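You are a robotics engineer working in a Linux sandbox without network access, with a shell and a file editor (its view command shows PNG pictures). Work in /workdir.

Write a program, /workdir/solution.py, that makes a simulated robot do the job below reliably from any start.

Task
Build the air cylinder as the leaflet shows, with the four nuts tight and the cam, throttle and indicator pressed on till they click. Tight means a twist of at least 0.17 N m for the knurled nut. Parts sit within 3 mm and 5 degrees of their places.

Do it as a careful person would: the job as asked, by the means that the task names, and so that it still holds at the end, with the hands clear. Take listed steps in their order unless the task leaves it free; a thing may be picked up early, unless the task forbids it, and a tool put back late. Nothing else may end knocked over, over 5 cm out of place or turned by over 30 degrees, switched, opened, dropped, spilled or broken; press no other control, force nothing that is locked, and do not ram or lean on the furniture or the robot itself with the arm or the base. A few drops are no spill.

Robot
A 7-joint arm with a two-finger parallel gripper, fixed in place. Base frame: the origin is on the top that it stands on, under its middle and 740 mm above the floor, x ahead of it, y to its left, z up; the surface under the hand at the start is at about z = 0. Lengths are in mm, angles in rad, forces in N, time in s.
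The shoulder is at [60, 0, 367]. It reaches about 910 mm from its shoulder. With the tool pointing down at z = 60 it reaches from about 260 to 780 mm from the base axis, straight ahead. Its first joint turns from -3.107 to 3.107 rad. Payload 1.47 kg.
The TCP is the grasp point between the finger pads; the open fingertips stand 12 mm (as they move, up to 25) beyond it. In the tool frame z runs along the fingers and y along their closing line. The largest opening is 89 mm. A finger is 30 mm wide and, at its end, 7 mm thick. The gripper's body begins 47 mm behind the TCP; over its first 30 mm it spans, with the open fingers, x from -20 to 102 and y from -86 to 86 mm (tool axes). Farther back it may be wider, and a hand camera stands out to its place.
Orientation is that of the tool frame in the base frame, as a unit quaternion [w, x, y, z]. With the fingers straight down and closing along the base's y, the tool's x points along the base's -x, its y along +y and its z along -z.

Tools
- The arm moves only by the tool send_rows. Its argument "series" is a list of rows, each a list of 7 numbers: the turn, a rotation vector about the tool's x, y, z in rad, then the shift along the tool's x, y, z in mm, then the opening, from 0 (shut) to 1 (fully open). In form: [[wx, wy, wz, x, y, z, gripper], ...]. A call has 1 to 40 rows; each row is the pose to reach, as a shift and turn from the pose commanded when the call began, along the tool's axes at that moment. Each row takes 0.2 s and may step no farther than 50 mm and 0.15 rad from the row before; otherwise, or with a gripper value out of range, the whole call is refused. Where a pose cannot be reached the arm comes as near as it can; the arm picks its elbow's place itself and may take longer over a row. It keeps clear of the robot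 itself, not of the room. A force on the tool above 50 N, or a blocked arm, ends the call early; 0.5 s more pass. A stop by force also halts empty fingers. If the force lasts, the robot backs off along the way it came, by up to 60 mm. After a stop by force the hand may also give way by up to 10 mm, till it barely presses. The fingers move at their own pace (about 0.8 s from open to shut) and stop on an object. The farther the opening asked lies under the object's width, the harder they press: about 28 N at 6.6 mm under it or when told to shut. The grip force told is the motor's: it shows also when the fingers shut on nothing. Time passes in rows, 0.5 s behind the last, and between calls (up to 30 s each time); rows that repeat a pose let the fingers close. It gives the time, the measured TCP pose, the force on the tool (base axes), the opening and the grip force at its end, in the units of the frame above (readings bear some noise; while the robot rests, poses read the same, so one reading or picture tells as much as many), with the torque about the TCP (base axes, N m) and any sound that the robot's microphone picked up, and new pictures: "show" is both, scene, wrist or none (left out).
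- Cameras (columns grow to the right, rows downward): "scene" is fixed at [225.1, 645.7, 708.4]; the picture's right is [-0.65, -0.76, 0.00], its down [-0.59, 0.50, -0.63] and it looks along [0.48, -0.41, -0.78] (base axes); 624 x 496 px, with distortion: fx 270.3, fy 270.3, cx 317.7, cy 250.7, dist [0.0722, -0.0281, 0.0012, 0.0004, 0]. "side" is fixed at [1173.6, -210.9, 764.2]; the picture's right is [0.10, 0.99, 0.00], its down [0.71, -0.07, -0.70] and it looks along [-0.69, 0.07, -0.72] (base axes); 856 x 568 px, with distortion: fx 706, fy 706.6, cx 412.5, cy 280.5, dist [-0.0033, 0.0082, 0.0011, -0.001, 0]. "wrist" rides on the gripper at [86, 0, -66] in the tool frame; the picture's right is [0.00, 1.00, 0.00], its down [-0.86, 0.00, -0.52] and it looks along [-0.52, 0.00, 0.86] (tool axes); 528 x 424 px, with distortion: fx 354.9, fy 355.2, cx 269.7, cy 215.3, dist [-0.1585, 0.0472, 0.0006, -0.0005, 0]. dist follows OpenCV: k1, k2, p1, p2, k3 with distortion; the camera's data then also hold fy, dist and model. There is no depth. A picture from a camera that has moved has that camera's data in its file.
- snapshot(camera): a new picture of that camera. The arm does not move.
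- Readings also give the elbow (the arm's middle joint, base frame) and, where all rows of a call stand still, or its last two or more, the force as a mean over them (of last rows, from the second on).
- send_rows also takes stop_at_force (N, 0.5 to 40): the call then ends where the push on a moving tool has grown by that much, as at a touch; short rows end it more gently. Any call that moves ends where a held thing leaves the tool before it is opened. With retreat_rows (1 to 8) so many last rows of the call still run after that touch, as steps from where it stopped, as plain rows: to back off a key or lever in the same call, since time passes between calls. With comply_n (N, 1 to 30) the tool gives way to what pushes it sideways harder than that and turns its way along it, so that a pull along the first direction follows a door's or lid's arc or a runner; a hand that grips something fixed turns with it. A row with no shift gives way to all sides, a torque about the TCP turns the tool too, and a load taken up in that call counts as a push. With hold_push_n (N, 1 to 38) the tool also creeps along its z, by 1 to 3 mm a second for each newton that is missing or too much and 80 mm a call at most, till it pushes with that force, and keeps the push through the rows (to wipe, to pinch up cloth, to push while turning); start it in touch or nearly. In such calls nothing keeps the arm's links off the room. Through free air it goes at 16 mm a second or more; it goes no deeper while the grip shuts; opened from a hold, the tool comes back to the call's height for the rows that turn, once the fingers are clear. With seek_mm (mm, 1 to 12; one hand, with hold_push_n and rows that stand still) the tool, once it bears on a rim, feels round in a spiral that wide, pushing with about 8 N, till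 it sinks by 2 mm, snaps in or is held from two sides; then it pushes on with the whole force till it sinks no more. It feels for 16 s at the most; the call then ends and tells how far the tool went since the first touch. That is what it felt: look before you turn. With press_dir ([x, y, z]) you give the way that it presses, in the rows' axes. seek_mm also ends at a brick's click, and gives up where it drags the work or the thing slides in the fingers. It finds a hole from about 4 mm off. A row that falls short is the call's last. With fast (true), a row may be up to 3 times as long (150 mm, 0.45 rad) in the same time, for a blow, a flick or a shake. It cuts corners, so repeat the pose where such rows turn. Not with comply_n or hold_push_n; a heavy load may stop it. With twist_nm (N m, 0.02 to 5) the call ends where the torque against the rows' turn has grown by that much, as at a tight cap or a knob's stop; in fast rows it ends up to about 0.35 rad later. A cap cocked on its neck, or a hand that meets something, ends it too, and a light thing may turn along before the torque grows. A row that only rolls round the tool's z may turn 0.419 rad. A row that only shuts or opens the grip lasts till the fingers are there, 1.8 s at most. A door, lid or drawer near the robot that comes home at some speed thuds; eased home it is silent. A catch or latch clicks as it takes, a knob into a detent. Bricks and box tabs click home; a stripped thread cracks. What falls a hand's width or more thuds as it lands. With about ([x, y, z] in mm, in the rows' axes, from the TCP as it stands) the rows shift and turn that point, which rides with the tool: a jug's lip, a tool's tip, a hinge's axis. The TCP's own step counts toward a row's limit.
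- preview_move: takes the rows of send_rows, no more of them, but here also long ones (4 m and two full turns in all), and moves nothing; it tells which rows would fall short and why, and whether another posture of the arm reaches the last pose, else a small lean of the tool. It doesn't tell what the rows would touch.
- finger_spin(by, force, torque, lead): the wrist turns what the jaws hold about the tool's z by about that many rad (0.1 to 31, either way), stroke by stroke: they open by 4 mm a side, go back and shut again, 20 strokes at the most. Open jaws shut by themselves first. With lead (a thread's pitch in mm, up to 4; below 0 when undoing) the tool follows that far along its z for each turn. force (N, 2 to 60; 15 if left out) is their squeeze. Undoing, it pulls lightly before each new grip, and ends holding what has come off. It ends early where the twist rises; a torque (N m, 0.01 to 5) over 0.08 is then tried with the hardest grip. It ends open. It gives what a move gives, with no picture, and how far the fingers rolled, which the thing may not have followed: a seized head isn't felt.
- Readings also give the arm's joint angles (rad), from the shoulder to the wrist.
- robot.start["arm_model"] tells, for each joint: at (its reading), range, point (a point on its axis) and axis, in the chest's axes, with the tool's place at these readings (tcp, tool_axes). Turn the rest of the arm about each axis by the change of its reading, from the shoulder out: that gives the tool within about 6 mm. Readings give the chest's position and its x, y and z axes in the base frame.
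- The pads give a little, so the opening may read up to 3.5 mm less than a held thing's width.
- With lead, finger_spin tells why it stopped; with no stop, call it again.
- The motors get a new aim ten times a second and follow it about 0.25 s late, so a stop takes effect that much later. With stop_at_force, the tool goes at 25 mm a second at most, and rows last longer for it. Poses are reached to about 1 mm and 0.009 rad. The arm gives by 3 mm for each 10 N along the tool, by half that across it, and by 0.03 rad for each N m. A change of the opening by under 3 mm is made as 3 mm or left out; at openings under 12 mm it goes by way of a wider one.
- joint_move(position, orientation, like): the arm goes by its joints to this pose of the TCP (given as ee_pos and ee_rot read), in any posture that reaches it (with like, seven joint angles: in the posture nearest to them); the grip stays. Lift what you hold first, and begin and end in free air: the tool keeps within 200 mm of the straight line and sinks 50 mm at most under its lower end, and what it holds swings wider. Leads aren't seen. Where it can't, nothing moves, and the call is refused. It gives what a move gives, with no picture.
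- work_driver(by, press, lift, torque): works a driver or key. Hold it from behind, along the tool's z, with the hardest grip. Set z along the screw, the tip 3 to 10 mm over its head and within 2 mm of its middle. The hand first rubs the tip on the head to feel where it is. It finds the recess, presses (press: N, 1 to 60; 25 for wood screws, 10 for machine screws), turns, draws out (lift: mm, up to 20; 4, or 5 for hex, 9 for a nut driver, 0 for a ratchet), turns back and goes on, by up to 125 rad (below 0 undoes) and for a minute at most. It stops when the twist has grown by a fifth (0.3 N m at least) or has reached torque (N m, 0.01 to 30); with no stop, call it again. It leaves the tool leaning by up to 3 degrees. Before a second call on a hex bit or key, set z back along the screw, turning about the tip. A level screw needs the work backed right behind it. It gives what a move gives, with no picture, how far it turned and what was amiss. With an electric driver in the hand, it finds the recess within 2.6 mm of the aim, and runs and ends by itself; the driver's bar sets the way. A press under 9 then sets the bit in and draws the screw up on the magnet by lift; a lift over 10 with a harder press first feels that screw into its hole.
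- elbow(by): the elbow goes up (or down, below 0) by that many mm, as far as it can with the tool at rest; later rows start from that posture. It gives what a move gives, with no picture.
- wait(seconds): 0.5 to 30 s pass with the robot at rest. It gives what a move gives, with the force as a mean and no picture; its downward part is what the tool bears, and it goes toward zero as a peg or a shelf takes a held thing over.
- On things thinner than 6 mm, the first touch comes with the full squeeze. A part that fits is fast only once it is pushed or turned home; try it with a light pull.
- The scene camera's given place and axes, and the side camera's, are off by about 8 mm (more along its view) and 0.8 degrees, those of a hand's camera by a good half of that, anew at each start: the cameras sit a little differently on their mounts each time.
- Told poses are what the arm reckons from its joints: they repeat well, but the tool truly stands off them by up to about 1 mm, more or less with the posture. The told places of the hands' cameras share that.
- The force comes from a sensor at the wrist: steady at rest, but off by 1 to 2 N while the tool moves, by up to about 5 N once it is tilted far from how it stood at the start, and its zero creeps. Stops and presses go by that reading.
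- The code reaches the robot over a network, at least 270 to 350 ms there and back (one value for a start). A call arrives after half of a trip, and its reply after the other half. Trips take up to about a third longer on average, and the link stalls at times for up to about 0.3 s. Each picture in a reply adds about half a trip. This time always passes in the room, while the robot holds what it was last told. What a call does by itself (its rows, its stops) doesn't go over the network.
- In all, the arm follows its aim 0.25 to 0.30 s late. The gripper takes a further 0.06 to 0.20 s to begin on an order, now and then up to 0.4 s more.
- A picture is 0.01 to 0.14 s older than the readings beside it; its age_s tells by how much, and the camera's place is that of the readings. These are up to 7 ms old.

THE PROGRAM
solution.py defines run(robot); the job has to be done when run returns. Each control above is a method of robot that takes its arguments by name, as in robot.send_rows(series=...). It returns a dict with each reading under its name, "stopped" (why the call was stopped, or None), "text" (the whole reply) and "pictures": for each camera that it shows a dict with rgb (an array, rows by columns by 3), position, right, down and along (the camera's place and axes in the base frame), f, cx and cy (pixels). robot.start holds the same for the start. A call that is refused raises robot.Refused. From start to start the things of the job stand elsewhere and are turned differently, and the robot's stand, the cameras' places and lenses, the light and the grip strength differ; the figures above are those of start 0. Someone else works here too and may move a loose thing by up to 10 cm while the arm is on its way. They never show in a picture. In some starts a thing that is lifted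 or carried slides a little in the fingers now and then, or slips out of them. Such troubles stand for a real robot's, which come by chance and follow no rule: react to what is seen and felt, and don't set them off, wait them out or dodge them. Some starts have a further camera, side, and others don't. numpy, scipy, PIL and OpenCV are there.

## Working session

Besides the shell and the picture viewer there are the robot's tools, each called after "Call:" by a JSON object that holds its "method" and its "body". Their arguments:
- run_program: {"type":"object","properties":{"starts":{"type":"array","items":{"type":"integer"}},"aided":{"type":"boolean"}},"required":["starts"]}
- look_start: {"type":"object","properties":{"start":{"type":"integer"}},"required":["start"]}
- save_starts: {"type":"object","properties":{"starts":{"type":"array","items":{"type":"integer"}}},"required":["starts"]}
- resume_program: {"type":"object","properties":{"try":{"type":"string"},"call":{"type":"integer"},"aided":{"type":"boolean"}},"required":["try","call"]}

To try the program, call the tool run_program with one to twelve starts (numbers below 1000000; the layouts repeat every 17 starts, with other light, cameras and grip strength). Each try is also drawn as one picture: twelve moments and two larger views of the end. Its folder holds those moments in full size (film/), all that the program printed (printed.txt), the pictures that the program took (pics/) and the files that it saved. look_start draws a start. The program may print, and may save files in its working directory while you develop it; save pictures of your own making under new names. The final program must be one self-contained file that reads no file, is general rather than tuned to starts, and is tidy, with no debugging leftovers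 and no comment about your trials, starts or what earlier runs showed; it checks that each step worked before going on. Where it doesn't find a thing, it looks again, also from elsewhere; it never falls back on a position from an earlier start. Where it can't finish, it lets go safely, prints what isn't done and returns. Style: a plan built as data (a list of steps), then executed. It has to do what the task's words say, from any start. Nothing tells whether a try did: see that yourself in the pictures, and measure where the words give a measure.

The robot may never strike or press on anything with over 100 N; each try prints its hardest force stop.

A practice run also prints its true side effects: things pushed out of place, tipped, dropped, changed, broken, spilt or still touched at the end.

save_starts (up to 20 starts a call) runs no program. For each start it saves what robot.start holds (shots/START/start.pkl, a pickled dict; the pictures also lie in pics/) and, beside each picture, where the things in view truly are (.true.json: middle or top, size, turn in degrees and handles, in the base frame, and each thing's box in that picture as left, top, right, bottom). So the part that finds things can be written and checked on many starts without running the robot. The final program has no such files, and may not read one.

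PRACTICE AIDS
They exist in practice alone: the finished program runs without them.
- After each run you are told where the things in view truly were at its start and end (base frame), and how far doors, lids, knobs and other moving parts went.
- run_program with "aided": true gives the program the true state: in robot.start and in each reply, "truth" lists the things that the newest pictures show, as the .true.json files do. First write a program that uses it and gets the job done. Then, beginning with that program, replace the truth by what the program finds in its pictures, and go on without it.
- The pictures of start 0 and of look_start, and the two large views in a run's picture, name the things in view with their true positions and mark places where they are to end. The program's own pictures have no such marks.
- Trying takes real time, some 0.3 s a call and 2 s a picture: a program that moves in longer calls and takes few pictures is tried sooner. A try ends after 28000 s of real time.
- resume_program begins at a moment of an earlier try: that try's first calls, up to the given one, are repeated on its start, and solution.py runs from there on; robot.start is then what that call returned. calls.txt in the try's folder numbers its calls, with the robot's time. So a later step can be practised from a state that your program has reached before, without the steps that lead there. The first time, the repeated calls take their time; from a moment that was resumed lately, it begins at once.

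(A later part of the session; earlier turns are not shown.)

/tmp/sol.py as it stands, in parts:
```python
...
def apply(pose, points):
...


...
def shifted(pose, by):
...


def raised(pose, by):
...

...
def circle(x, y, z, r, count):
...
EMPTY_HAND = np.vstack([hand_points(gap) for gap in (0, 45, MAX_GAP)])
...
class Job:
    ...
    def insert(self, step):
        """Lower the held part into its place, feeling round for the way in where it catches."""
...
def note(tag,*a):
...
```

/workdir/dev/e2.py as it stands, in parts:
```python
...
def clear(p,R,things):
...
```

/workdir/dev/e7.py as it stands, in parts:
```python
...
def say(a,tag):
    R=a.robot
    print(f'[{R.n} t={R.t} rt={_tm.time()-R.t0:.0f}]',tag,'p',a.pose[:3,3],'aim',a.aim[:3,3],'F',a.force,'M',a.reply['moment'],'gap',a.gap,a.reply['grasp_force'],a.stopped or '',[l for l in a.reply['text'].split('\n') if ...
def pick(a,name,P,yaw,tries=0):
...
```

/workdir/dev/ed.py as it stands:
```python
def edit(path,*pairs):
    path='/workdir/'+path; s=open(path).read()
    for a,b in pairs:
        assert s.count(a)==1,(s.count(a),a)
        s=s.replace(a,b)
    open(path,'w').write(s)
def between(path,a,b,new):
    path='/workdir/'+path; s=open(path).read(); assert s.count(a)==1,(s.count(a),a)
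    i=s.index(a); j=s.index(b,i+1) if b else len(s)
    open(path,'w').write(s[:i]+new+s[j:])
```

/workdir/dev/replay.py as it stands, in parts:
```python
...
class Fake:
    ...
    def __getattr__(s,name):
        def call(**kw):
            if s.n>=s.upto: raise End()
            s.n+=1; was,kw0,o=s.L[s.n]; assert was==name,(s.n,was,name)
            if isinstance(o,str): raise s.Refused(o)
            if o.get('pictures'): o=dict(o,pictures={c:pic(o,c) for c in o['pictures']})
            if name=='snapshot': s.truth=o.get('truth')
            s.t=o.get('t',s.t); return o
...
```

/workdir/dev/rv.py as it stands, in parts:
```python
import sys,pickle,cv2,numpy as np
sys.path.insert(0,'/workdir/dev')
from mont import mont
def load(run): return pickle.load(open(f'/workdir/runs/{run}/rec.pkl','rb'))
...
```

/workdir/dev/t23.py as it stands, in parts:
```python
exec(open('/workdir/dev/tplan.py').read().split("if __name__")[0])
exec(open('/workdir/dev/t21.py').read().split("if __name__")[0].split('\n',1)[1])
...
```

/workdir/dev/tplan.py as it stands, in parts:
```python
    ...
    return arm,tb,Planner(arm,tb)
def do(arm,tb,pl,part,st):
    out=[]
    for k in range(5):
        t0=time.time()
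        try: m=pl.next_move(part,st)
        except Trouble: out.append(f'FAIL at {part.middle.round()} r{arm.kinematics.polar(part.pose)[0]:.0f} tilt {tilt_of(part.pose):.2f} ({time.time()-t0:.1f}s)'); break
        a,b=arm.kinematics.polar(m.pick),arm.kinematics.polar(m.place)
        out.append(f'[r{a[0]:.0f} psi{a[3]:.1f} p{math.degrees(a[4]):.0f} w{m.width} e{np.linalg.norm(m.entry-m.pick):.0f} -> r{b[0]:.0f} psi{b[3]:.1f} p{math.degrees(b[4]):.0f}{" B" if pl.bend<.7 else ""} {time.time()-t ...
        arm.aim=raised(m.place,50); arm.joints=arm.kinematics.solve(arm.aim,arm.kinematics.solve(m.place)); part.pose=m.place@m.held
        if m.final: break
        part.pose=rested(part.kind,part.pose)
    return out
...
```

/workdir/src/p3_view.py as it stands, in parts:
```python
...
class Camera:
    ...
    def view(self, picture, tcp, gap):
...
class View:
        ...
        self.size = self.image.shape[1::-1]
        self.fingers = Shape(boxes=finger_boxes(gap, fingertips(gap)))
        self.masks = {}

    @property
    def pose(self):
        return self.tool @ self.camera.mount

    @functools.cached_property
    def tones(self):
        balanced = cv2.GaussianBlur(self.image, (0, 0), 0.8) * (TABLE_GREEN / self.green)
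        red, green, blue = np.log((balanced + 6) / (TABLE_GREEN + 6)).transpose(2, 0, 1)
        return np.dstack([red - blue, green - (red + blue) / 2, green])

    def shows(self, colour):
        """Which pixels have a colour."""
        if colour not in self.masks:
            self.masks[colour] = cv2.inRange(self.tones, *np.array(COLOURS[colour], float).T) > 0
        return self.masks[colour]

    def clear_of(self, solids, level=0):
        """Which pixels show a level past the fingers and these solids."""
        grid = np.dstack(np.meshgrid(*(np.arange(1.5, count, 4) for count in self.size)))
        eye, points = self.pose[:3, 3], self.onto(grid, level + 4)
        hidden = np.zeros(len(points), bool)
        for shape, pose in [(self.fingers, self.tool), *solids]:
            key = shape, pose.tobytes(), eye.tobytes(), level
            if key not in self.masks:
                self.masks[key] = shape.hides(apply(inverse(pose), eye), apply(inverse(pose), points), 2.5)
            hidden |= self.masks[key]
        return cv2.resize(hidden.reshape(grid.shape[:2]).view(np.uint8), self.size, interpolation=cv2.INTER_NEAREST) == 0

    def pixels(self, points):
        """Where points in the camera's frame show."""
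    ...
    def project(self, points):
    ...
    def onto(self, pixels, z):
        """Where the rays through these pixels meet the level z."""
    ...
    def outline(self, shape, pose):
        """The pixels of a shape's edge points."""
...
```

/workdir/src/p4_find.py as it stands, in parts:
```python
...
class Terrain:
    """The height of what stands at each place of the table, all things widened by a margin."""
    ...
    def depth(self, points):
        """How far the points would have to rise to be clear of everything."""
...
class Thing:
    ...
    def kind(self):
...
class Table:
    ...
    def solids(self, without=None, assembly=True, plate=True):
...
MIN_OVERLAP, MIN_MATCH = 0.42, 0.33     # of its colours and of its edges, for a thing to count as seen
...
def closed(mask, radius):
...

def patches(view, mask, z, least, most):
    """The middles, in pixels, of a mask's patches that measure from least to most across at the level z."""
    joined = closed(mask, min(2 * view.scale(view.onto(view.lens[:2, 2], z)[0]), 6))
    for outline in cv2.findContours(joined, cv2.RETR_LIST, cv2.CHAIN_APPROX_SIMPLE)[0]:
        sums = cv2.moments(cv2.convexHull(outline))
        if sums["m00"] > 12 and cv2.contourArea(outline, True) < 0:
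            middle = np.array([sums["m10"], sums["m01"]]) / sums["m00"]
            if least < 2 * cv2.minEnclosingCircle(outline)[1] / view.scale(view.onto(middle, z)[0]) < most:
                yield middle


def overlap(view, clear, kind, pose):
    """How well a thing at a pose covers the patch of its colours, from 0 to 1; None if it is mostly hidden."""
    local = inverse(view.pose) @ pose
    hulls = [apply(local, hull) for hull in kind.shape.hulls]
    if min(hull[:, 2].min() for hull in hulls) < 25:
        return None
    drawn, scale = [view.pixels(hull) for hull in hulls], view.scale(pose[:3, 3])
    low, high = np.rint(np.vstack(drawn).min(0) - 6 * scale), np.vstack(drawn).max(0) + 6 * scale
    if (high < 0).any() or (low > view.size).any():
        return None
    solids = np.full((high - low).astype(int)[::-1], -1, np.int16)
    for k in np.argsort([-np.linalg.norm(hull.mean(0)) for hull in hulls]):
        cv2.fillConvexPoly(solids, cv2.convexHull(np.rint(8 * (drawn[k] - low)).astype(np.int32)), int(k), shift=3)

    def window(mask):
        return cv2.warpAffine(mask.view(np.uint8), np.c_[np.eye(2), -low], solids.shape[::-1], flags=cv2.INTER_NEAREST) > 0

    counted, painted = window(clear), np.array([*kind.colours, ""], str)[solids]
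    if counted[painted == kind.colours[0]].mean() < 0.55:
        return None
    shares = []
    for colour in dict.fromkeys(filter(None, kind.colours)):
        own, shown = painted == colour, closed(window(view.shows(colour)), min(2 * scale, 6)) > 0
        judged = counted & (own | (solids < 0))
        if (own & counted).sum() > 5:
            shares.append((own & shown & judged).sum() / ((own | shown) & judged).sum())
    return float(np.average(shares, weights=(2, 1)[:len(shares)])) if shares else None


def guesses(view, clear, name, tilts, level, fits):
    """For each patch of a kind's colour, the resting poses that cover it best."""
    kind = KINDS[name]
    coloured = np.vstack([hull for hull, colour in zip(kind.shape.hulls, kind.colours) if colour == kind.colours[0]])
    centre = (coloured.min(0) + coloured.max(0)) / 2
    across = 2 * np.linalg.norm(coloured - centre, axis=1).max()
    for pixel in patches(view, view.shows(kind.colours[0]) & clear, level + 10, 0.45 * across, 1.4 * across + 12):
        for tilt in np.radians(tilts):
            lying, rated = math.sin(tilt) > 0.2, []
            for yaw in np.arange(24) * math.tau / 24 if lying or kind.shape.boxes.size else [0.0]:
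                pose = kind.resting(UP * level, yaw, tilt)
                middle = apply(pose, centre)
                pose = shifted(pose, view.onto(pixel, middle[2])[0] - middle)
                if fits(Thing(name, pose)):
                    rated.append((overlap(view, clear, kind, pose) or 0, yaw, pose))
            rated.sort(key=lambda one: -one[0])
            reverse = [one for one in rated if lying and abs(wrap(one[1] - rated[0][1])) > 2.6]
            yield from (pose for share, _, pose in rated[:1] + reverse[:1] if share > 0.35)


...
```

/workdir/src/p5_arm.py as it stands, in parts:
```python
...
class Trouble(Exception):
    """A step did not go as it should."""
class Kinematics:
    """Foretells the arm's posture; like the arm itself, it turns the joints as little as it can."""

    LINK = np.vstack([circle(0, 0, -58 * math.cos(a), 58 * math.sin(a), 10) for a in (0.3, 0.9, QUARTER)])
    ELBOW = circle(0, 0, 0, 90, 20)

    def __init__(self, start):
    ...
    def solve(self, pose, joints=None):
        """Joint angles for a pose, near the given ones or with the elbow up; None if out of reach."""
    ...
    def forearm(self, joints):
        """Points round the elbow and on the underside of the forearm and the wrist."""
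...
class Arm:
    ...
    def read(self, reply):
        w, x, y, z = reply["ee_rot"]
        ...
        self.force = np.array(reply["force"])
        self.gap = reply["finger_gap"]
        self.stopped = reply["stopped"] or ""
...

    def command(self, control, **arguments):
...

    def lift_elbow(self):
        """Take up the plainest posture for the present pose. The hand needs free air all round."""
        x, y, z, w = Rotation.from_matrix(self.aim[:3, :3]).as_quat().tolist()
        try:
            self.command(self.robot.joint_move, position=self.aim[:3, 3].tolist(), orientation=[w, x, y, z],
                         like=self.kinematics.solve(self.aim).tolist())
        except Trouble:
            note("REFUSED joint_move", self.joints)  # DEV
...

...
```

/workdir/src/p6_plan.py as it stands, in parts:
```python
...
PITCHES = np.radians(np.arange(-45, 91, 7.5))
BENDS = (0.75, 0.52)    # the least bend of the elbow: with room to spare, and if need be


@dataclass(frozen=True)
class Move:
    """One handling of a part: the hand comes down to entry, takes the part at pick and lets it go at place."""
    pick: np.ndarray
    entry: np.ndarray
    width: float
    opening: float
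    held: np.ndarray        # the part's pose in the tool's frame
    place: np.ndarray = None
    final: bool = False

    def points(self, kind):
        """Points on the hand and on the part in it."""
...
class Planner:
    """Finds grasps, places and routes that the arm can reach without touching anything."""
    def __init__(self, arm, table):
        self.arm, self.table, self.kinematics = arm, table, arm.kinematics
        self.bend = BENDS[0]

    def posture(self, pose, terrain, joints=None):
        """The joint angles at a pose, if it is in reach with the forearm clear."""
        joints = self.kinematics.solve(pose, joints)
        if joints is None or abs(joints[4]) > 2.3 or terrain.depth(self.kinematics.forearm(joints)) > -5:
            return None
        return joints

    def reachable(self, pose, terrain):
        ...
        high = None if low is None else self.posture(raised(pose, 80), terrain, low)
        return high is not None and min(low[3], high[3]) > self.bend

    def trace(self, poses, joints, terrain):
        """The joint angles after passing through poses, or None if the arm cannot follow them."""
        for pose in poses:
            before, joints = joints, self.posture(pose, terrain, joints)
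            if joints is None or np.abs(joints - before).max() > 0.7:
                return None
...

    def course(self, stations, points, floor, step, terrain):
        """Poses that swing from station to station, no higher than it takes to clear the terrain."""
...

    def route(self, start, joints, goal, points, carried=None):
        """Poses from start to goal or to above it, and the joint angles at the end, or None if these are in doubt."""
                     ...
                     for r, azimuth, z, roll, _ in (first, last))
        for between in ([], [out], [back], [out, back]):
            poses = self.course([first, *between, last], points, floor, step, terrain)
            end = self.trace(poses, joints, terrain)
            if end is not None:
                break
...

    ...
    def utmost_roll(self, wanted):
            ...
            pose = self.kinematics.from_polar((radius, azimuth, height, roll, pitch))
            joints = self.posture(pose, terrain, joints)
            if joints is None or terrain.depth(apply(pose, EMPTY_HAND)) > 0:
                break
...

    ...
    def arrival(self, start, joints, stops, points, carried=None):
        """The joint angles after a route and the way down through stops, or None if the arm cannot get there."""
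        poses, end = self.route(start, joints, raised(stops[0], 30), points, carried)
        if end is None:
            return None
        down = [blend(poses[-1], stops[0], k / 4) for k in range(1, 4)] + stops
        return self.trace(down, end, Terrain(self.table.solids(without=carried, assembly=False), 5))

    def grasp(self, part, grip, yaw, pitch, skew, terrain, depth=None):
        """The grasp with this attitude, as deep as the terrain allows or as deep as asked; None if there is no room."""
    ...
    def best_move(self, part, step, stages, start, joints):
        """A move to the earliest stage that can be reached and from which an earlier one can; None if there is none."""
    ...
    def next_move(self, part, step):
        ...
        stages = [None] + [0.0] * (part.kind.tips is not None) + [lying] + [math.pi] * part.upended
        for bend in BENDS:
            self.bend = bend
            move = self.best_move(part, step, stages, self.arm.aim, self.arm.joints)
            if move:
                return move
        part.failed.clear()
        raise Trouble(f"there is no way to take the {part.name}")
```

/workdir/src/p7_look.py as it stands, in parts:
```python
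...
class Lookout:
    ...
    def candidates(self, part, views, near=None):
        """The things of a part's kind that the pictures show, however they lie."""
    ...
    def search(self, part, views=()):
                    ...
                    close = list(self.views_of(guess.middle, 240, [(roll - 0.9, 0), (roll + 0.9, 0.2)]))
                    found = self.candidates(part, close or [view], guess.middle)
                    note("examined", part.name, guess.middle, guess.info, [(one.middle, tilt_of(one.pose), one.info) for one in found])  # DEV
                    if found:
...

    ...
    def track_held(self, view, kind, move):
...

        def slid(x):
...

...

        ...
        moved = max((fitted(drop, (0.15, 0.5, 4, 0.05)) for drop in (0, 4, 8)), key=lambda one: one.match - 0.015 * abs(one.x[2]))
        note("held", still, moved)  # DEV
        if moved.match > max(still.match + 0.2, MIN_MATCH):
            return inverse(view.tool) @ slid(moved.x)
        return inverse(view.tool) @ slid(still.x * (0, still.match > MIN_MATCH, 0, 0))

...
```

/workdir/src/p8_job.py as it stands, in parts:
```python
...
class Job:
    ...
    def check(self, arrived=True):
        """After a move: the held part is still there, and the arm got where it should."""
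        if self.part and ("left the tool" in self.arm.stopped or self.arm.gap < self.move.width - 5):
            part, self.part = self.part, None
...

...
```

```bash
cd /workdir && python dev/dump.py 021_start165 600 620 indicator,base | cut -c1-260;  python dev/rv.py 021_start165 607,614,616 3 1
```

```text
600 snap [('base', [404.0, -160.0, 63.0], -109.0, 0, [0.0, 126.0]), ('indicator', [347.0, -165.0, 75.0], 179.0, 1, [55.0, 96.0])]
601 send {'stop_': 5} (3, -0.0, 5.95, 0.0) [326.6, -169.6, 89.4] [1.1, 0.1, 0.7] [0.01, 0.22, 0.04] 15.6  
602 send {'stop_': 3.5} (8, -0.0, 11.66, 0.0) [327.0, -169.1, 86.9] [1.3, 0.1, 0.5] [0.01, 0.22, 0.03] 15.6 stopped in row 3: the force on 
603 send {'stop_': 7} (11, -0.0, 9.54, 0.0) [326.9, -169.3, 86.9] [1.3, 0.3, 0.6] [0.0, 0.18, 0.02] 15.6 stopped in row 3: the force on 
604 send {'seek_': 3, 'hold_': 8, 'press': [0.5237950833536001, 0.0006285172697129693, 0.8518440676676906]} (5, 0.0, 0.0, 0.0) [324.3, -179.3, 71.9] [1.2, 1.5, 4.2] [0.25, -0.09, 0.14] 15.6 stopped in row 5: the arm was  
605 send {} (6, 0.0, -23.31, 0.0) [323.9, -179.4, 98.7] [1.0, 0.0, 0.6] [0.02, 0.21, 0.03] 15.6  
606 send {'stop_': 5} (4, 0.03, 5.13, 0.0) [327.1, -169.2, 95.3] [1.2, 0.0, 0.4] [0.04, 0.2, 0.04] 15.6  
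607 snap [('base', [404.0, -160.0, 63.0], -109.0, 0, [0.0, 126.0]), ('indicator', [347.0, -165.0, 78.0], -179.0, 9, [56.0, 99.0])]
608 send {'stop_': 5} (3, 0.0, 5.29, 0.0) [327.0, -169.9, 89.4] [1.3, -0.2, 0.5] [0.05, 0.23, 0.06] 15.6  
609 send {'stop_': 3.5} (8, 0.0, 11.57, 0.0) [327.2, -169.7, 84.2] [1.3, -0.1, 0.7] [0.01, 0.21, 0.04] 15.6 stopped in row 4: the force on 
610 send {'stop_': 7} (9, 0.0, 7.06, 0.0) [327.1, -169.6, 84.2] [0.9, 0.2, 1.5] [0.05, 0.18, 0.05] 15.6 stopped in row 3: the force on 
611 send {'seek_': 5, 'hold_': 8, 'press': [0.5199777680479666, 0.0013115252278675105, 0.854178787279005]} (5, 0.0, 0.0, 0.0) [325.0, -172.4, 74.6] [-3.2, -0.7, 4.1] [-0.03, 0.43, 0.04] 15.6 stopped in row 5: the arm was  
612 send {} (2, 0.0, 0.0, 0.31) [325.0, -172.3, 74.4] [1.2, -0.1, 0.5] [0.03, 0.2, 0.04] 27.5  
613 send {} (4, 0.0, -36.53, 0.31) [324.6, -171.8, 117.0] [1.2, 0.0, 0.5] [0.02, 0.2, 0.02] 27.5  
614 snap [('base', [404.0, -160.0, 63.0], -109.0, 0, [0.0, 126.0]), ('indicator', [260.0, -213.0, 8.0], 54.0, 90, [-1.0, 17.0])]
615 send {} (30, -3.01, -54.48, 1.0) [354.7, -165.3, 198.9] [1.1, 0.3, 0.6] [-0.01, 0.18, 0.0] 88.7  
616 snap [('base', [404.0, -160.0, 63.0], -109.0, 0, [0.0, 126.0]), ('indicator', [260.0, -213.0, 8.0], 54.0, 90, [-1.0, 17.0])]
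617 send {} (10, -0.57, -2.19, 1.0) [334.6, -178.7, 196.1] [0.7, 0.0, 0.3] [0.01, 0.14, 0.04] 88.7  
618 snap [('base', [404.0, -160.0, 63.0], -109.0, 0, [0.0, 126.0]), ('indicator', [260.0, -213.0, 8.0], 54.0, 90, [-1.0, 17.0])]
619 send {} (17, 2.12, 2.85, 1.0) [360.4, -222.0, 190.2] [1.3, -0.2, 0.6] [0.03, 0.19, 0.07] 88.7  
620 snap [('base', [404.0, -160.0, 63.0], -109.0, 0, [0.0, 126.0]), ('indicator', [260.0, -213.0, 8.0], 54.0, 90, [-1.0, 17.0])]
```

View /workdir/v/m.png

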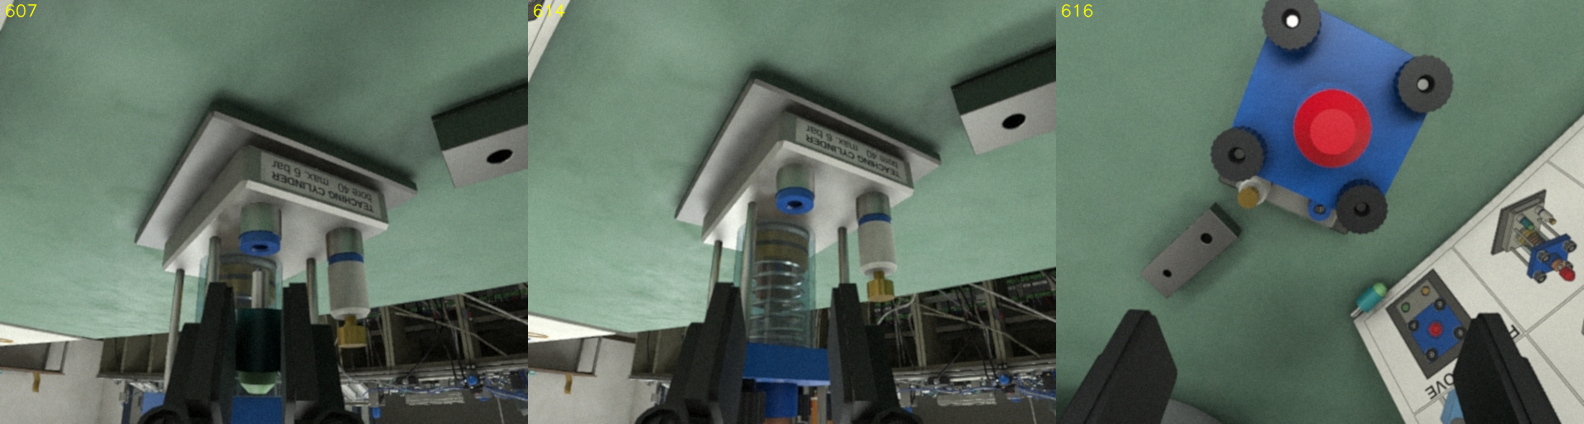

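```bash
cd /workdir && cat > dev/t27.py <<'EOF'
import sys,glob,os; sys.path.insert(0,'/workdir/dev')
from rv import *
for f in sorted(glob.glob('/workdir/runs/0[12]*/rec.pkl')):
    run=f.split('/')[-2]
    if run<sys.argv[1]: continue
    L=load(run)
    for k,(n,kw,o) in enumerate(L):
        if isinstance(o,dict) and 'left the tool' in (o.get('stopped') or ''):
            before=next(e[2]['truth'] for e in L[k::-1] if e[0]=='snapshot' and e[2].get('truth'))
            tg=next(e[2]['t'] for j,e in list(enumerate(L))[k-1::-1] if isinstance(e[2],dict) and e[2].get('finger_gap') is not None and e[2]['grasp_force']<3)
            prev=next(e[2] for e in L[k-1::-1] if 'ee_pos' in e[2])
            held=min(before,key=lambda t:np.linalg.norm(np.subtract(t['centre'],prev['ee_pos'])) if 'base' not in t['name'] else 1e9)
            start=[t['centre'] for t in before if t['name']==held['name'] and t is not held]
            after=[]
            for e in L[k:k+80]:
                if e[0]=='snapshot':
                    for t in e[2].get('truth',[]):
                        if t['name']==held['name'] and t['centre'] not in start and (t['centre'],t['tilt']) not in after: after.append((t['centre'],t['tilt']))
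            print(run,k,held['name'],'at',o['ee_pos'],'dt',round(o['t']-tg,1),o['stopped'][:18],'->',after[:4],flush=True)
EOF
python dev/t27.py 016
```

```text
016_start0 150 piston at [477.7, -369.0, 197.7] dt 11.2 stopped in row 3:  -> [([478.0, -370.0, 99.0], 0)]
018_start108 112 return spring at [584.7, 275.8, 133.2] dt 8.4 stopped in row 8:  -> [([598.0, 255.0, 22.0], 0), ([598.0, 254.0, 43.0], 0), ([486.0, 262.0, 195.0], 0), ([485.0, 263.0, 73.0], 0)]
018_start109 130 front cap at [456.1, -377.0, 118.8] dt 9.7 stopped in row 11: -> [([475.0, -404.0, 18.0], 0), ([474.0, -403.0, 39.0], 1), ([356.0, -302.0, 190.0], 0), ([356.0, -303.0, 113.0], 0)]
018_start109 569 guide bush at [417.9, -398.3, 114.7] dt 6.8 stopped in row 5:  -> [([428.0, -440.0, 10.0], 90), ([359.0, -424.0, 10.0], 90)]
018_start109 638 pressure indicator at [416.0, -134.1, 29.4] dt 13.4 stopped in row 7:  -> [([318.0, -102.0, 8.0], 90)]
020_start150 86 stop sleeve at [636.4, 129.9, 117.3] dt 7.7 stopped in row 5:  -> [([662.0, 149.0, 10.0], 90), ([661.0, 149.0, 32.0], 90), ([670.0, 112.0, 32.0], 180), ([542.0, 142.0, 182.0], 180)]
020_start150 187 knurled nut at [464.7, 133.7, 159.5] dt 8.2 stopped in row 8:  -> [([447.0, 134.0, 9.0], 0), ([446.0, 134.0, 31.0], 1), ([424.0, 112.0, 9.0], 0), ([424.0, 113.0, 30.0], 0)]
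021_start154 238 knurled nut at [386.8, 248.8, 122.6] dt 8.3 stopped in row 10: -> [([411.0, 566.0, -729.0], 90), ([505.0, 24.0, 31.0], 0), ([460.0, 286.0, 143.0], 1)]
021_start160 137 front cap at [524.0, -417.3, 58.4] dt 8.3 stopped in row 5:  -> [([576.0, -444.0, 18.0], 0), ([575.0, -444.0, 40.0], 0), ([354.0, -303.0, 189.0], 0), ([355.0, -302.0, 113.0], 0)]
```

```bash
cd /workdir && cp -r src /tmp/src_021 && cat > /tmp/e.py <<'EOF'
from ed import *
edit('src/p3_view.py',
('''    def clear_of(self, solids, level=0):''','''    @functools.cached_property
    def glare(self):
        """Which pixels are too bright to tell their colour."""
        return self.image.max(2) > 248

    def clear_of(self, solids, level=0):'''))
edit('src/p4_find.py',
('''def patches(view, mask, z, least, most):''','''def middle_of(pixels):
    """The middle of the area that pixels span."""
    sums = cv2.moments(cv2.convexHull(pixels.astype(np.float32)))
    return np.array([sums["m10"], sums["m01"]]) / max(sums["m00"], 1e-9)


def patches(view, mask, z, least, most):'''),
('''        sums = cv2.moments(cv2.convexHull(outline))
        if sums["m00"] > 12 and cv2.contourArea(outline, True) < 0:
            middle = np.array([sums["m10"], sums["m01"]]) / sums["m00"]
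''','''        if cv2.contourArea(cv2.convexHull(outline)) > 12 and cv2.contourArea(outline, True) < 0:
            middle = middle_of(outline)
'''),
('''        own, shown = painted == colour, closed(window(view.shows(colour)), min(2 * scale, 6)) > 0
''','''        own = painted == colour
        shown = closed(window(view.shows(colour)) | own & window(view.glare), min(2 * scale, 6)) > 0
'''),
('''                middle = apply(pose, centre)
                pose = shifted(pose, view.onto(pixel, middle[2])[0] - middle)
''','''                middle = apply(pose, centre)
                target = view.onto(pixel, middle[2])[0]
                pose = shifted(pose, target - middle)
                pose = shifted(pose, target - view.onto(middle_of(view.project(apply(pose, coloured))), middle[2])[0])
'''))
edit('src/p7_look.py',
('''                    found = self.candidates(part, close or [view], guess.middle)
''','''                    found = close and self.candidates(part, [*close, view], guess.middle)
'''),
('''        note("held", still, moved)  # DEV
        if moved.match > max(still.match + 0.2, MIN_MATCH):
''','''        shift = np.linalg.norm(view.outline(kind.shape, slid(moved.x)) - view.outline(kind.shape, there), axis=1).mean()
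        note("held", still, moved, round(shift, 1))  # DEV
        if moved.match > max(still.match + 0.2, MIN_MATCH) and shift > 3.5:
'''))
edit('src/p5_arm.py',('circle(0, 0, 0, 90, 20)','circle(0, 0, 0, 105, 20)'),
('''    def lift_elbow(self):
        """Take up the plainest posture for the present pose. The hand needs free air all round."""
        x, y, z, w = Rotation.from_matrix(self.aim[:3, :3]).as_quat().tolist()
        try:
            self.command(self.robot.joint_move, position=self.aim[:3, 3].tolist(), orientation=[w, x, y, z],
                         like=self.kinematics.solve(self.aim).tolist())
''','''    def unfold(self, pose):
        """Take up the plainest posture, at a pose nearby. The hand needs free air all round."""
        x, y, z, w = Rotation.from_matrix(pose[:3, :3]).as_quat().tolist()
        try:
            self.command(self.robot.joint_move, position=pose[:3, 3].tolist(), orientation=[w, x, y, z],
                         like=self.kinematics.solve(pose).tolist())
'''))
edit('src/p6_plan.py',
('''BENDS = (0.75, 0.52)    # the least bend of the elbow: with room to spare, and if need be

''','''

@dataclass(frozen=True)
class Ease:
    """The least bends that a posture may have."""
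    elbow: float
    wrist: float            # below zero the wrist has flipped over


EASY, STRETCHED, STRAINED = EASES = Ease(0.75, 0.2), Ease(0.52, 0.2), Ease(0.52, -2)

'''),
('''        self.bend = BENDS[0]

    def posture(self, pose, terrain, joints=None):
        """The joint angles at a pose, if it is in reach with the forearm clear."""
        joints = self.kinematics.solve(pose, joints)
        if joints is None or abs(joints[4]) > 2.3 or terrain.depth(self.kinematics.forearm(joints)) > -5:
            return None
        return joints
''','''        self.ease = EASY

    def posture(self, pose, terrain, joints=None, ease=None):
        """The joint angles at a pose, if it is in reach with the forearm clear."""
        joints = self.kinematics.solve(pose, joints)
        if joints is None or abs(joints[4]) > 2.3 or joints[5] < (ease or self.ease).wrist:
            return None
        return joints if terrain.depth(self.kinematics.forearm(joints)) < -5 else None

    def at_ease(self, plan):
        """What a way of planning gives at the greatest ease at which it gives anything."""
        for self.ease in EASES:
            found = plan()
            if found is not None:
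                break
        self.ease = EASY
        return found
'''),
('min(low[3], high[3]) > self.bend','min(low[3], high[3]) > self.ease.elbow'),
('''    def trace(self, poses, joints, terrain):''','''    def trace(self, poses, joints, terrain, ease):'''),
('self.posture(pose, terrain, joints)\n            if joints is None or np.abs','self.posture(pose, terrain, joints, ease)\n            if joints is None or np.abs'),
('''    def route(self, start, joints, goal, points, carried=None):''','''    def route(self, start, joints, goal, points, carried=None, eases=(EASY, STRAINED)):'''),
('''        for between in ([], [out], [back], [out, back]):
            poses = self.course([first, *between, last], points, floor, step, terrain)
            end = self.trace(poses, joints, terrain)
''','''        for ease, between in itertools.product(eases, ([], [out], [back], [out, back])):
            poses = self.course([first, *between, last], points, floor, step, terrain)
            end = self.trace(poses, joints, terrain, ease)
'''),
('''            joints = self.posture(pose, terrain, joints)
            if joints is None or terrain.depth(apply(pose, EMPTY_HAND)) > 0:''','''            joints = self.posture(pose, terrain, joints, STRAINED)
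            if joints is None or terrain.depth(apply(pose, EMPTY_HAND)) > 0:'''),
('''        poses, end = self.route(start, joints, raised(stops[0], 30), points, carried)
''','''        eases = [EASY, STRAINED] if self.ease is STRAINED else [EASY]
        poses, end = self.route(start, joints, raised(stops[0], 30), points, carried, eases)
'''),
('Terrain(self.table.solids(without=carried, assembly=False), 5))\n\n    def grasp(','Terrain(self.table.solids(without=carried, assembly=False), 5), self.ease)\n\n    def grasp('),
('''        for bend in BENDS:
            self.bend = bend
            move = self.best_move(part, step, stages, self.arm.aim, self.arm.joints)
            if move:
                return move
        part.failed.clear()
        raise Trouble(f"there is no way to take the {part.name}")
''','''        move = self.at_ease(lambda: self.best_move(part, step, stages, self.arm.aim, self.arm.joints))
        if move is None:
            part.failed.clear()
            raise Trouble(f"there is no way to take the {part.name}")
        return move
'''))
EOF
PYTHONPATH=dev python /tmp/e.py; sed -i 's/{" B" if pl.bend<.7 else ""}/{pl.used}/' dev/tplan.py; python - <<'EOF'
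s=open('/workdir/dev/tplan.py').read()
s=s.replace("def do(arm","""def at_ease(self,plan):
    for k,self.ease in enumerate(EASES):
        found=plan(); self.used=['',' STRETCH',' STRAIN'][k]
        if found is not None: break
    self.ease=EASY; return found
Planner.at_ease=at_ease
def do(arm""")
open('/workdir/dev/tplan.py','w').write(s)
EOF
(python dev/tplan.py plain 0 1 2 3 4 5 6 7 8 > /tmp/a.txt 2>&1 &  python dev/tplan.py plain 9 10 11 12 13 14 15 16 > /tmp/b.txt 2>&1; wait); cat /tmp/a.txt /tmp/b.txt | cut -c1-220
```

```text
--- 0
   barrel  [r801 psi0.0 p30 w47 e0 -> r677 psi-1.0 p30 1.5s] [r680 psi0.0 p0 w47 e0 -> r558 psi-0.1 p0 0.1s]
   cap  [r765 psi0.1 p23 w76 e0 -> r681 psi-0.5 p23 0.5s] [r680 psi-0.5 p0 w76 e0 -> r558 psi-0.1 p0 0.1s]
   nut  [r303 psi0.0 p-7 w22 e0 -> r410 psi0.0 p-7 0.4s] [r410 psi0.0 p0 w22 e0 -> r534 psi-0.2 p0 0.1s]
   nut  [r290 psi-0.0 p-15 w22 e0 -> r409 psi0.0 p-15 0.5s] [r410 psi0.0 p0 w22 e0 -> r528 psi-0.0 p0 0.1s]
   nut  [r183 psi0.0 p-23 w22 e0 -> r381 psi0.0 p-23 STRAIN 13.2s] [r380 psi0.0 p0 w22 e0 -> r589 psi-0.1 p0 STRAIN 7.1s]
   throttle  [r390 psi2.7 p60 w17 e0 -> r593 psi1.3 p-30 0.1s]
   indicator  [r341 psi1.7 p60 w16 e0 -> r551 psi1.3 p-30 0.1s]
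--- 1
   nut  [r483 psi1.2 p-7 w22 e0 -> r410 psi0.0 p-7 0.3s] [r410 psi0.0 p0 w22 e0 -> r542 psi-0.4 p0 0.0s]
   throttle  [r354 psi1.4 p60 w17 e0 -> r593 psi1.0 p-30 0.1s]
--- 2
   nut  [r337 psi0.0 p-7 w22 e0 -> r560 psi0.0 p-7 0.4s] [r560 psi-0.0 p0 w22 e0 -> r422 psi-0.4 p0 0.0s]
   bush  [r825 psi0.0 p38 w22 e0 -> r676 psi-1.0 p38 STRETCH 9.0s] [r680 psi0.0 p0 w22 e0 -> r440 psi-0.3 p0 0.1s]
   throttle  [r313 psi1.6 p-22 w17 e0 -> r467 psi-1.0 p67 0.5s]
   indicator  [r272 psi-0.2 p-15 w16 e0 -> r375 psi-1.0 p-15 2.8s] [r374 psi-1.0 p38 w16 e0 -> r451 psi1.1 p-52 0.1s]
--- 3
   nut  [r248 psi0.0 p-15 w22 e0 -> r409 psi0.0 p-15 0.2s] [r410 psi0.0 p0 w22 e0 -> r385 psi0.4 p0 0.0s]
   nut  [r371 psi0.0 p-7 w22 e0 -> r410 psi0.0 p-7 0.2s] [r410 psi0.0 p0 w22 e0 -> r334 psi0.5 p0 0.0s]
   cam  [r166 psi0.0 p-30 w22 e50 -> r472 psi0.0 p-30 0.4s] [r470 psi0.0 p0 w22 e0 -> r348 psi0.4 p0 0.0s]
   throttle  [r181 psi-1.1 p-23 w17 e0 -> r407 psi-1.0 p-22 1.6s] [r404 psi-1.0 p45 w17 e0 -> r350 psi1.7 p-45 0.1s]
   indicator  [r345 psi-2.2 p68 w16 e0 -> r307 psi1.7 p-23 0.3s]
--- 4
   piston  [r797 psi0.0 p30 w10 e0 -> r676 psi-1.0 p30 0.3s] [r680 psi0.0 p0 w10 e0 -> r447 psi0.0 p0 0.1s]
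   sleeve  [r800 psi0.0 p30 w20 e0 -> r678 psi-1.0 p30 0.7s] [r680 psi0.0 p0 w20 e0 -> r447 psi0.0 p0 0.1s]
   cap  [r763 psi0.8 p22 w76 e0 -> r681 psi-0.5 p23 0.3s] [r680 psi-0.5 p0 w76 e0 -> r447 psi0.0 p0 0.1s]
   nut  [r313 psi-0.9 p-15 w22 e0 -> r409 psi0.0 p-15 0.3s] [r410 psi0.0 p0 w22 e0 -> r420 psi0.1 p0 0.0s]
   nut  [r366 psi-0.0 p-7 w22 e0 -> r410 psi0.0 p-7 0.2s] [r410 psi0.0 p0 w22 e0 -> r476 psi0.1 p0 0.1s]
   nut  [r192 psi0.0 p-23 w22 e0 -> r381 psi0.0 p-23 STRAIN 11.1s] [r380 psi0.0 p-7 w22 e0 -> r410 psi0.0 p-7 0.5s] [r410 psi0.0 p0 w22 e0 -> r419 psi-0.0 p0 0.0s]
   throttle  [r202 psi-1.4 p-30 w17 e0 -> r408 psi0.0 p-30 STRAIN 18.8s] [r405 psi-0.0 p-7 w17 e0 -> r557 psi-1.0 p-7 2.8s] [r551 psi-1.0 p60 w17 e0 -> r368 psi2.6 p-30 0.1s]
   indicator  [r282 psi0.0 p-15 w16 e0 -> r555 psi-1.0 p-15 2.6s] [r549 psi-1.0 p60 w16 e0 -> r369 psi-2.5 p-30 0.1s]
--- 5
   barrel  [r736 psi-0.0 p7 w47 e0 -> r589 psi0.0 p7 0.3s] [r590 psi0.0 p0 w47 e0 -> r433 psi0.1 p0 0.0s]
   spring  [r376 psi0.0 p-7 w36 e0 -> r442 psi0.0 p-7 0.3s] [r440 psi0.0 p0 w36 e0 -> r433 psi0.1 p0 0.0s]
   nut  [r337 psi0.0 p-7 w22 e0 -> r410 psi0.0 p-7 0.4s] [r410 psi0.0 p0 w22 e0 -> r408 psi0.1 p0 0.0s]
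   nut  [r169 psi0.0 p-23 w22 e0 -> r381 psi0.0 p-22 STRAIN 9.4s] [r380 psi0.0 p-7 w22 e0 -> r440 psi0.0 p-7 0.4s] [r440 psi0.0 p0 w22 e0 -> r463 psi0.1 p0 0.0s]
   throttle  [r291 psi-1.3 p-15 w17 e0 -> r506 psi-2.0 p75 0.3s]
   indicator  [r102 psi-0.4 p-30 w16 e50 -> r384 psi-2.5 p-30 1.7s] [r384 psi0.6 p-23 w16 e0 -> r506 psi-2.1 p67 0.8s]
--- 6
   spring  [r813 psi-0.3 p38 w36 e0 -> r676 psi-1.0 p38 1.2s] [r680 psi0.0 p0 w36 e0 -> r499 psi-0.7 p0 0.1s]
   cap  [r739 psi-0.4 p15 w76 e0 -> r681 psi0.0 p15 0.3s] [r680 psi0.0 p0 w76 e0 -> r499 psi-0.7 p0 0.1s]
   nut  [r348 psi0.0 p-7 w22 e0 -> r440 psi0.0 p-7 0.4s] [r440 psi0.0 p0 w22 e0 -> r506 psi-0.6 p0 0.0s]
   nut  [r311 psi0.0 p-7 w22 e0 -> r410 psi0.0 p-7 0.4s] [r410 psi0.0 p0 w22 e0 -> r460 psi-0.6 p0 0.0s]
   throttle  [r290 psi-2.4 p-23 w17 e0 -> r456 psi2.1 p67 0.6s]
   indicator  [r369 psi-2.2 p-30 w16 e0 -> r495 psi2.1 p60 0.6s]
--- 7
   sleeve  [r331 psi0.0 p-7 w20 e0 -> r560 psi0.0 p-7 0.2s] [r560 psi0.0 p0 w20 e0 -> r424 psi0.0 p0 0.0s]
   spring  [r365 psi-0.0 p-15 w36 e0 -> r443 psi0.0 p-15 1.0s] [r440 psi0.0 p0 w36 e0 -> r424 psi0.0 p0 0.0s]
   cap  [r821 psi0.3 p38 w28 e0 -> r677 psi-1.0 p38 1.1s] [r680 psi0.6 p0 w76 e0 -> r424 psi0.0 p0 0.1s]
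   nut  [r200 psi0.0 p-15 w22 e0 -> r409 psi0.0 p-15 0.5s] [r410 psi0.0 p0 w22 e0 -> r397 psi0.1 p0 0.0s]
   nut  [r294 psi0.0 p-15 w22 e0 -> r409 psi0.0 p-15 0.3s] [r410 psi0.0 p0 w22 e0 -> r452 psi-0.1 p0 0.0s]
   cam  [r160 psi-0.0 p-30 w22 e0 -> r412 psi0.0 p-30 STRAIN 10.0s] [r410 psi0.0 p0 w22 e0 -> r424 psi0.0 p0 STRAIN 6.2s]
   throttle  [r297 psi0.1 p-15 w17 e0 -> r441 psi-1.2 p75 0.2s]
   indicator  [r280 psi-1.7 p53 w16 e0 -> r409 psi1.4 p-38 0.1s]
--- 8
   barrel  [r716 psi0.0 p7 w47 e0 -> r679 psi0.0 p7 0.3s] [r680 psi0.0 p0 w47 e0 -> r411 psi-0.1 p0 0.1s]
   cap  [r800 psi-0.3 p30 w76 e0 -> r680 psi-1.0 p30 0.5s] [r680 psi0.6 p0 w76 e0 -> r411 psi-0.1 p0 0.1s]
   nut  [r310 psi-0.9 p22 w22 e0 -> r530 psi-1.5 p23 0.4s] [r530 psi0.0 p0 w22 e0 -> r437 psi-0.0 p0 0.1s]
   throttle  [r267 psi-0.5 p-15 w17 e0 -> r377 psi-1.0 p-15 2.0s] [r375 psi-1.0 p38 w17 e0 -> r451 psi1.3 p-52 0.2s]
   indicator  [r294 psi-0.2 p-15 w16 e0 -> r522 psi0.5 p-15 1.5s] [r524 psi-2.6 p0 w16 e0 -> r398 psi-1.4 p90 0.3s]
--- 9
   barrel  [r819 psi0.0 p38 w47 e0 -> r676 psi-1.0 p38 2.1s] [r680 psi0.0 p0 w47 e0 -> r483 psi0.7 p0 0.1s]
   cap  [r770 psi-0.4 p23 w76 e0 -> r681 psi-0.5 p23 0.5s] [r680 psi-0.5 p0 w76 e0 -> r483 psi0.7 p0 0.1s]
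   nut  [r400 psi-0.0 p-8 w22 e0 -> r410 psi0.0 p-7 0.3s] [r410 psi0.0 p0 w22 e0 -> r479 psi0.7 p0 0.1s]
   throttle  [r350 psi1.3 p38 w17 e0 -> r556 psi1.1 p-52 0.1s]
   indicator  [r507 psi-0.1 p0 w16 e0 -> r497 psi1.0 p0 2.0s] [r497 psi-2.1 p-7 w16 e0 -> r526 psi-1.8 p83 0.3s]
--- 10
   barrel  [r738 psi0.0 p7 w47 e0 -> r679 psi0.0 p7 0.3s] [r680 psi0.0 p0 w47 e0 -> r416 psi-0.6 p0 0.1s]
   cap  [r774 psi0.2 p23 w76 e0 -> r681 psi-0.5 p22 0.4s] [r680 psi-0.5 p0 w76 e0 -> r416 psi-0.6 p0 0.1s]
   nut  [r266 psi0.3 p-15 w22 e0 -> r409 psi0.0 p-15 0.4s] [r410 psi0.0 p0 w22 e0 -> r412 psi-0.7 p0 0.1s]
   nut  [r189 psi0.0 p-23 w22 e0 -> r381 psi0.0 p-23 STRAIN 12.2s] [r380 psi0.0 p0 w22 e0 -> r377 psi-0.6 p0 STRAIN 7.0s]
   bush  [r796 psi0.0 p30 w22 e0 -> r677 psi-1.0 p30 0.8s] [r680 psi0.0 p0 w22 e0 -> r416 psi-0.6 p0 0.1s]
   throttle  [r459 psi-0.1 p0 w17 e0 -> r468 psi-1.0 p0 0.9s] [r461 psi-1.0 p60 w17 e0 -> r355 psi-2.0 p-30 0.1s]
   indicator  [r253 psi1.9 p-23 w16 e0 -> r385 psi0.5 p-23 2.4s] [r398 psi-2.7 p60 w16 e0 -> r390 psi-2.3 p-30 0.1s]
--- 11
   piston  [r739 psi-0.0 p7 w10 e0 -> r678 psi0.0 p7 0.3s] [r680 psi0.0 p0 w10 e0 -> r614 psi-0.2 p0 0.0s]
   sleeve  [r783 psi0.0 p22 w20 e0 -> r530 psi-1.5 p23 0.6s] [r530 psi0.0 p0 w20 e0 -> r614 psi-0.2 p0 0.1s]
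   cap  [r790 psi-0.1 p30 w28 e0 -> r678 psi-1.0 p30 0.8s] [r680 psi0.6 p0 w76 e0 -> r614 psi-0.2 p0 0.1s]
   nut  [r217 psi-0.9 p-8 w22 e0 -> r380 psi0.0 p-7 STRAIN 9.4s] [r380 psi0.0 p0 w22 e0 -> r582 psi-0.2 p0 STRAIN 6.4s]
   throttle  [r399 psi1.1 p53 w17 e0 -> r581 psi-1.6 p-38 0.1s]
   indicator  [r455 psi0.9 p0 w16 e0 -> r437 psi-1.0 p0 1.9s] [r431 psi-1.0 p53 w16 e0 -> r625 psi-1.6 p-38 0.1s]
--- 12
   piston  [r783 psi0.0 p30 w10 e0 -> r676 psi-1.0 p30 0.3s] [r680 psi0.0 p0 w10 e0 -> r394 psi0.1 p0 0.1s]
   spring  [r826 psi0.0 p38 w36 e0 -> r676 psi-1.0 p38 STRETCH 4.8s] [r680 psi0.0 p0 w36 e0 -> r394 psi0.1 p0 0.1s]
   nut  [r326 psi0.0 p-7 w22 e0 -> r530 psi0.0 p-7 0.2s] [r530 psi0.0 p0 w22 e0 -> r371 psi0.2 p0 0.0s]
   nut  [r295 psi0.0 p-15 w22 e0 -> r529 psi0.0 p-15 0.3s] [r530 psi0.0 p0 w22 e0 -> r364 psi0.0 p0 0.0s]
   throttle  [r448 psi-1.5 p0 w17 e0 -> r444 psi-0.5 p0 0.8s] [r453 psi2.7 p53 w17 e0 -> r313 psi-2.5 p-38 0.4s]
   indicator  [r374 psi0.4 p-7 w16 e0 -> r385 psi-0.5 p-7 1.3s] [r398 psi2.7 p60 w16 e0 -> r321 psi-2.4 p-30 0.2s]
--- 13
   sleeve  [r288 psi0.0 p-15 w20 e0 -> r529 psi0.0 p-15 0.2s] [r530 psi0.0 p0 w20 e0 -> r480 psi-0.4 p0 0.0s]
   spring  [r373 psi0.0 p-7 w36 e0 -> r592 psi0.0 p-7 0.4s] [r590 psi0.0 p0 w36 e0 -> r480 psi-0.4 p0 0.0s]
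   nut  [r330 psi0.3 p-7 w22 e0 -> r530 psi0.0 p-7 0.3s] [r530 psi0.0 p0 w22 e0 -> r495 psi-0.4 p0 0.0s]
   nut  [r282 psi0.0 p-15 w22 e0 -> r409 psi0.0 p-15 0.2s] [r410 psi0.0 p0 w22 e0 -> r443 psi-0.4 p0 0.0s]
   throttle  [r347 psi-1.4 p-15 w17 e0 -> r381 psi0.5 p-15 1.2s] [r395 psi-2.7 p60 w17 e0 -> r430 psi-1.9 p-30 0.1s]
   indicator  [r348 psi0.2 p-7 w16 e0 -> r376 psi1.0 p-7 1.8s] [r374 psi1.0 p38 w16 e0 -> r461 psi-2.4 p-52 0.2s]
--- 14
   piston  [r863 psi0.0 p52 w10 e0 -> r670 psi0.0 p52 STRAIN 23.9s] [r680 psi0.0 p0 w10 e0 -> r501 psi-0.2 p0 STRAIN 5.6s]
   spring  [r712 psi0.0 p7 w36 e0 -> r678 psi0.0 p7 0.2s] [r680 psi0.0 p0 w36 e0 -> r501 psi-0.2 p0 0.0s]
   nut  [r348 psi0.0 p-7 w22 e0 -> r470 psi0.0 p-7 0.3s] [r470 psi0.0 p0 w22 e0 -> r479 psi-0.2 p0 0.0s]
   nut  [r206 psi-0.0 p-7 w22 e0 -> r380 psi0.0 p-7 STRAIN 11.5s] [r380 psi0.0 p0 w22 e0 -> r533 psi-0.2 p0 STRAIN 6.4s]
   bush  [r735 psi0.0 p7 w22 e0 -> r678 psi0.0 p7 0.3s] [r680 psi0.0 p0 w22 e0 -> r501 psi-0.2 p0 0.0s]
   throttle  [r405 psi0.1 p-7 w17 e0 -> r407 psi1.0 p-7 1.0s] [r404 psi1.0 p45 w17 e0 -> r542 psi1.3 p-45 0.1s]
   indicator  [r256 psi-0.9 p-15 w16 e0 -> r375 psi-1.0 p-15 1.6s] [r374 psi-1.0 p37 w16 e0 -> r501 psi1.2 p-52 0.1s]
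--- 15
   cap  [r791 psi-0.0 p30 w76 e0 -> r680 psi-1.0 p30 0.4s] [r680 psi0.6 p0 w76 e0 -> r467 psi-0.1 p0 0.1s]
   nut  [r336 psi0.0 p-7 w22 e0 -> r440 psi0.0 p-7 0.2s] [r440 psi0.0 p0 w22 e0 -> r493 psi-0.0 p0 0.1s]
   nut  [r192 psi0.0 p-23 w22 e0 -> r381 psi0.0 p-23 STRAIN 11.6s] [r380 psi0.0 p-7 w22 e0 -> r440 psi0.0 p-7 0.4s] [r440 psi0.0 p0 w22 e0 -> r437 psi-0.0 p0 0.0s]
   cam  [r379 psi-0.6 p15 w22 e0 -> r383 psi-0.5 p15 STRAIN 12.9s] [r380 psi0.0 p0 w22 e0 -> r467 psi-0.1 p0 STRAIN 3.5s]
   throttle  [r243 psi1.6 p-30 w17 e0 -> r481 psi-0.8 p60 0.5s]
   indicator  [r351 psi2.2 p-30 w16 e0 -> r443 psi-1.1 p60 0.3s]
--- 16
   cap  [r762 psi-0.8 p23 w76 e0 -> r681 psi-0.5 p23 0.3s] [r680 psi-0.5 p0 w76 e0 -> r514 psi-0.2 p0 0.0s]
   nut  [r359 psi0.3 p-7 w22 e0 -> r410 psi0.0 p-7 0.4s] [r410 psi0.0 p0 w22 e0 -> r482 psi-0.1 p0 0.0s]
   nut  [r216 psi0.0 p-15 w22 e0 -> r379 psi0.5 p-15 STRAIN 8.0s] [r380 psi0.6 p-7 w22 e0 -> r410 psi0.0 p-7 0.4s] [r410 psi0.0 p0 w22 e0 -> r546 psi-0.2 p0 0.0s]
   nut  [r154 psi0.0 p-23 w22 e0 -> r381 psi0.0 p-22 STRAIN 10.8s] [r380 psi0.0 p0 w22 e0 -> r538 psi-0.1 p0 STRAIN 6.9s]
   bush  [r748 psi0.0 p15 w22 e0 -> r677 psi0.0 p15 0.4s] [r680 psi0.0 p0 w22 e0 -> r514 psi-0.2 p0 0.1s]
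   throttle  [r373 psi-1.6 p53 w17 e0 -> r586 psi-0.9 p-38 0.3s]
   indicator  [r302 psi-1.5 p-22 w16 e0 -> r380 psi-1.5 p-23 1.9s] [r379 psi-1.5 p53 w16 e0 -> r593 psi0.8 p-38 0.1s]
```

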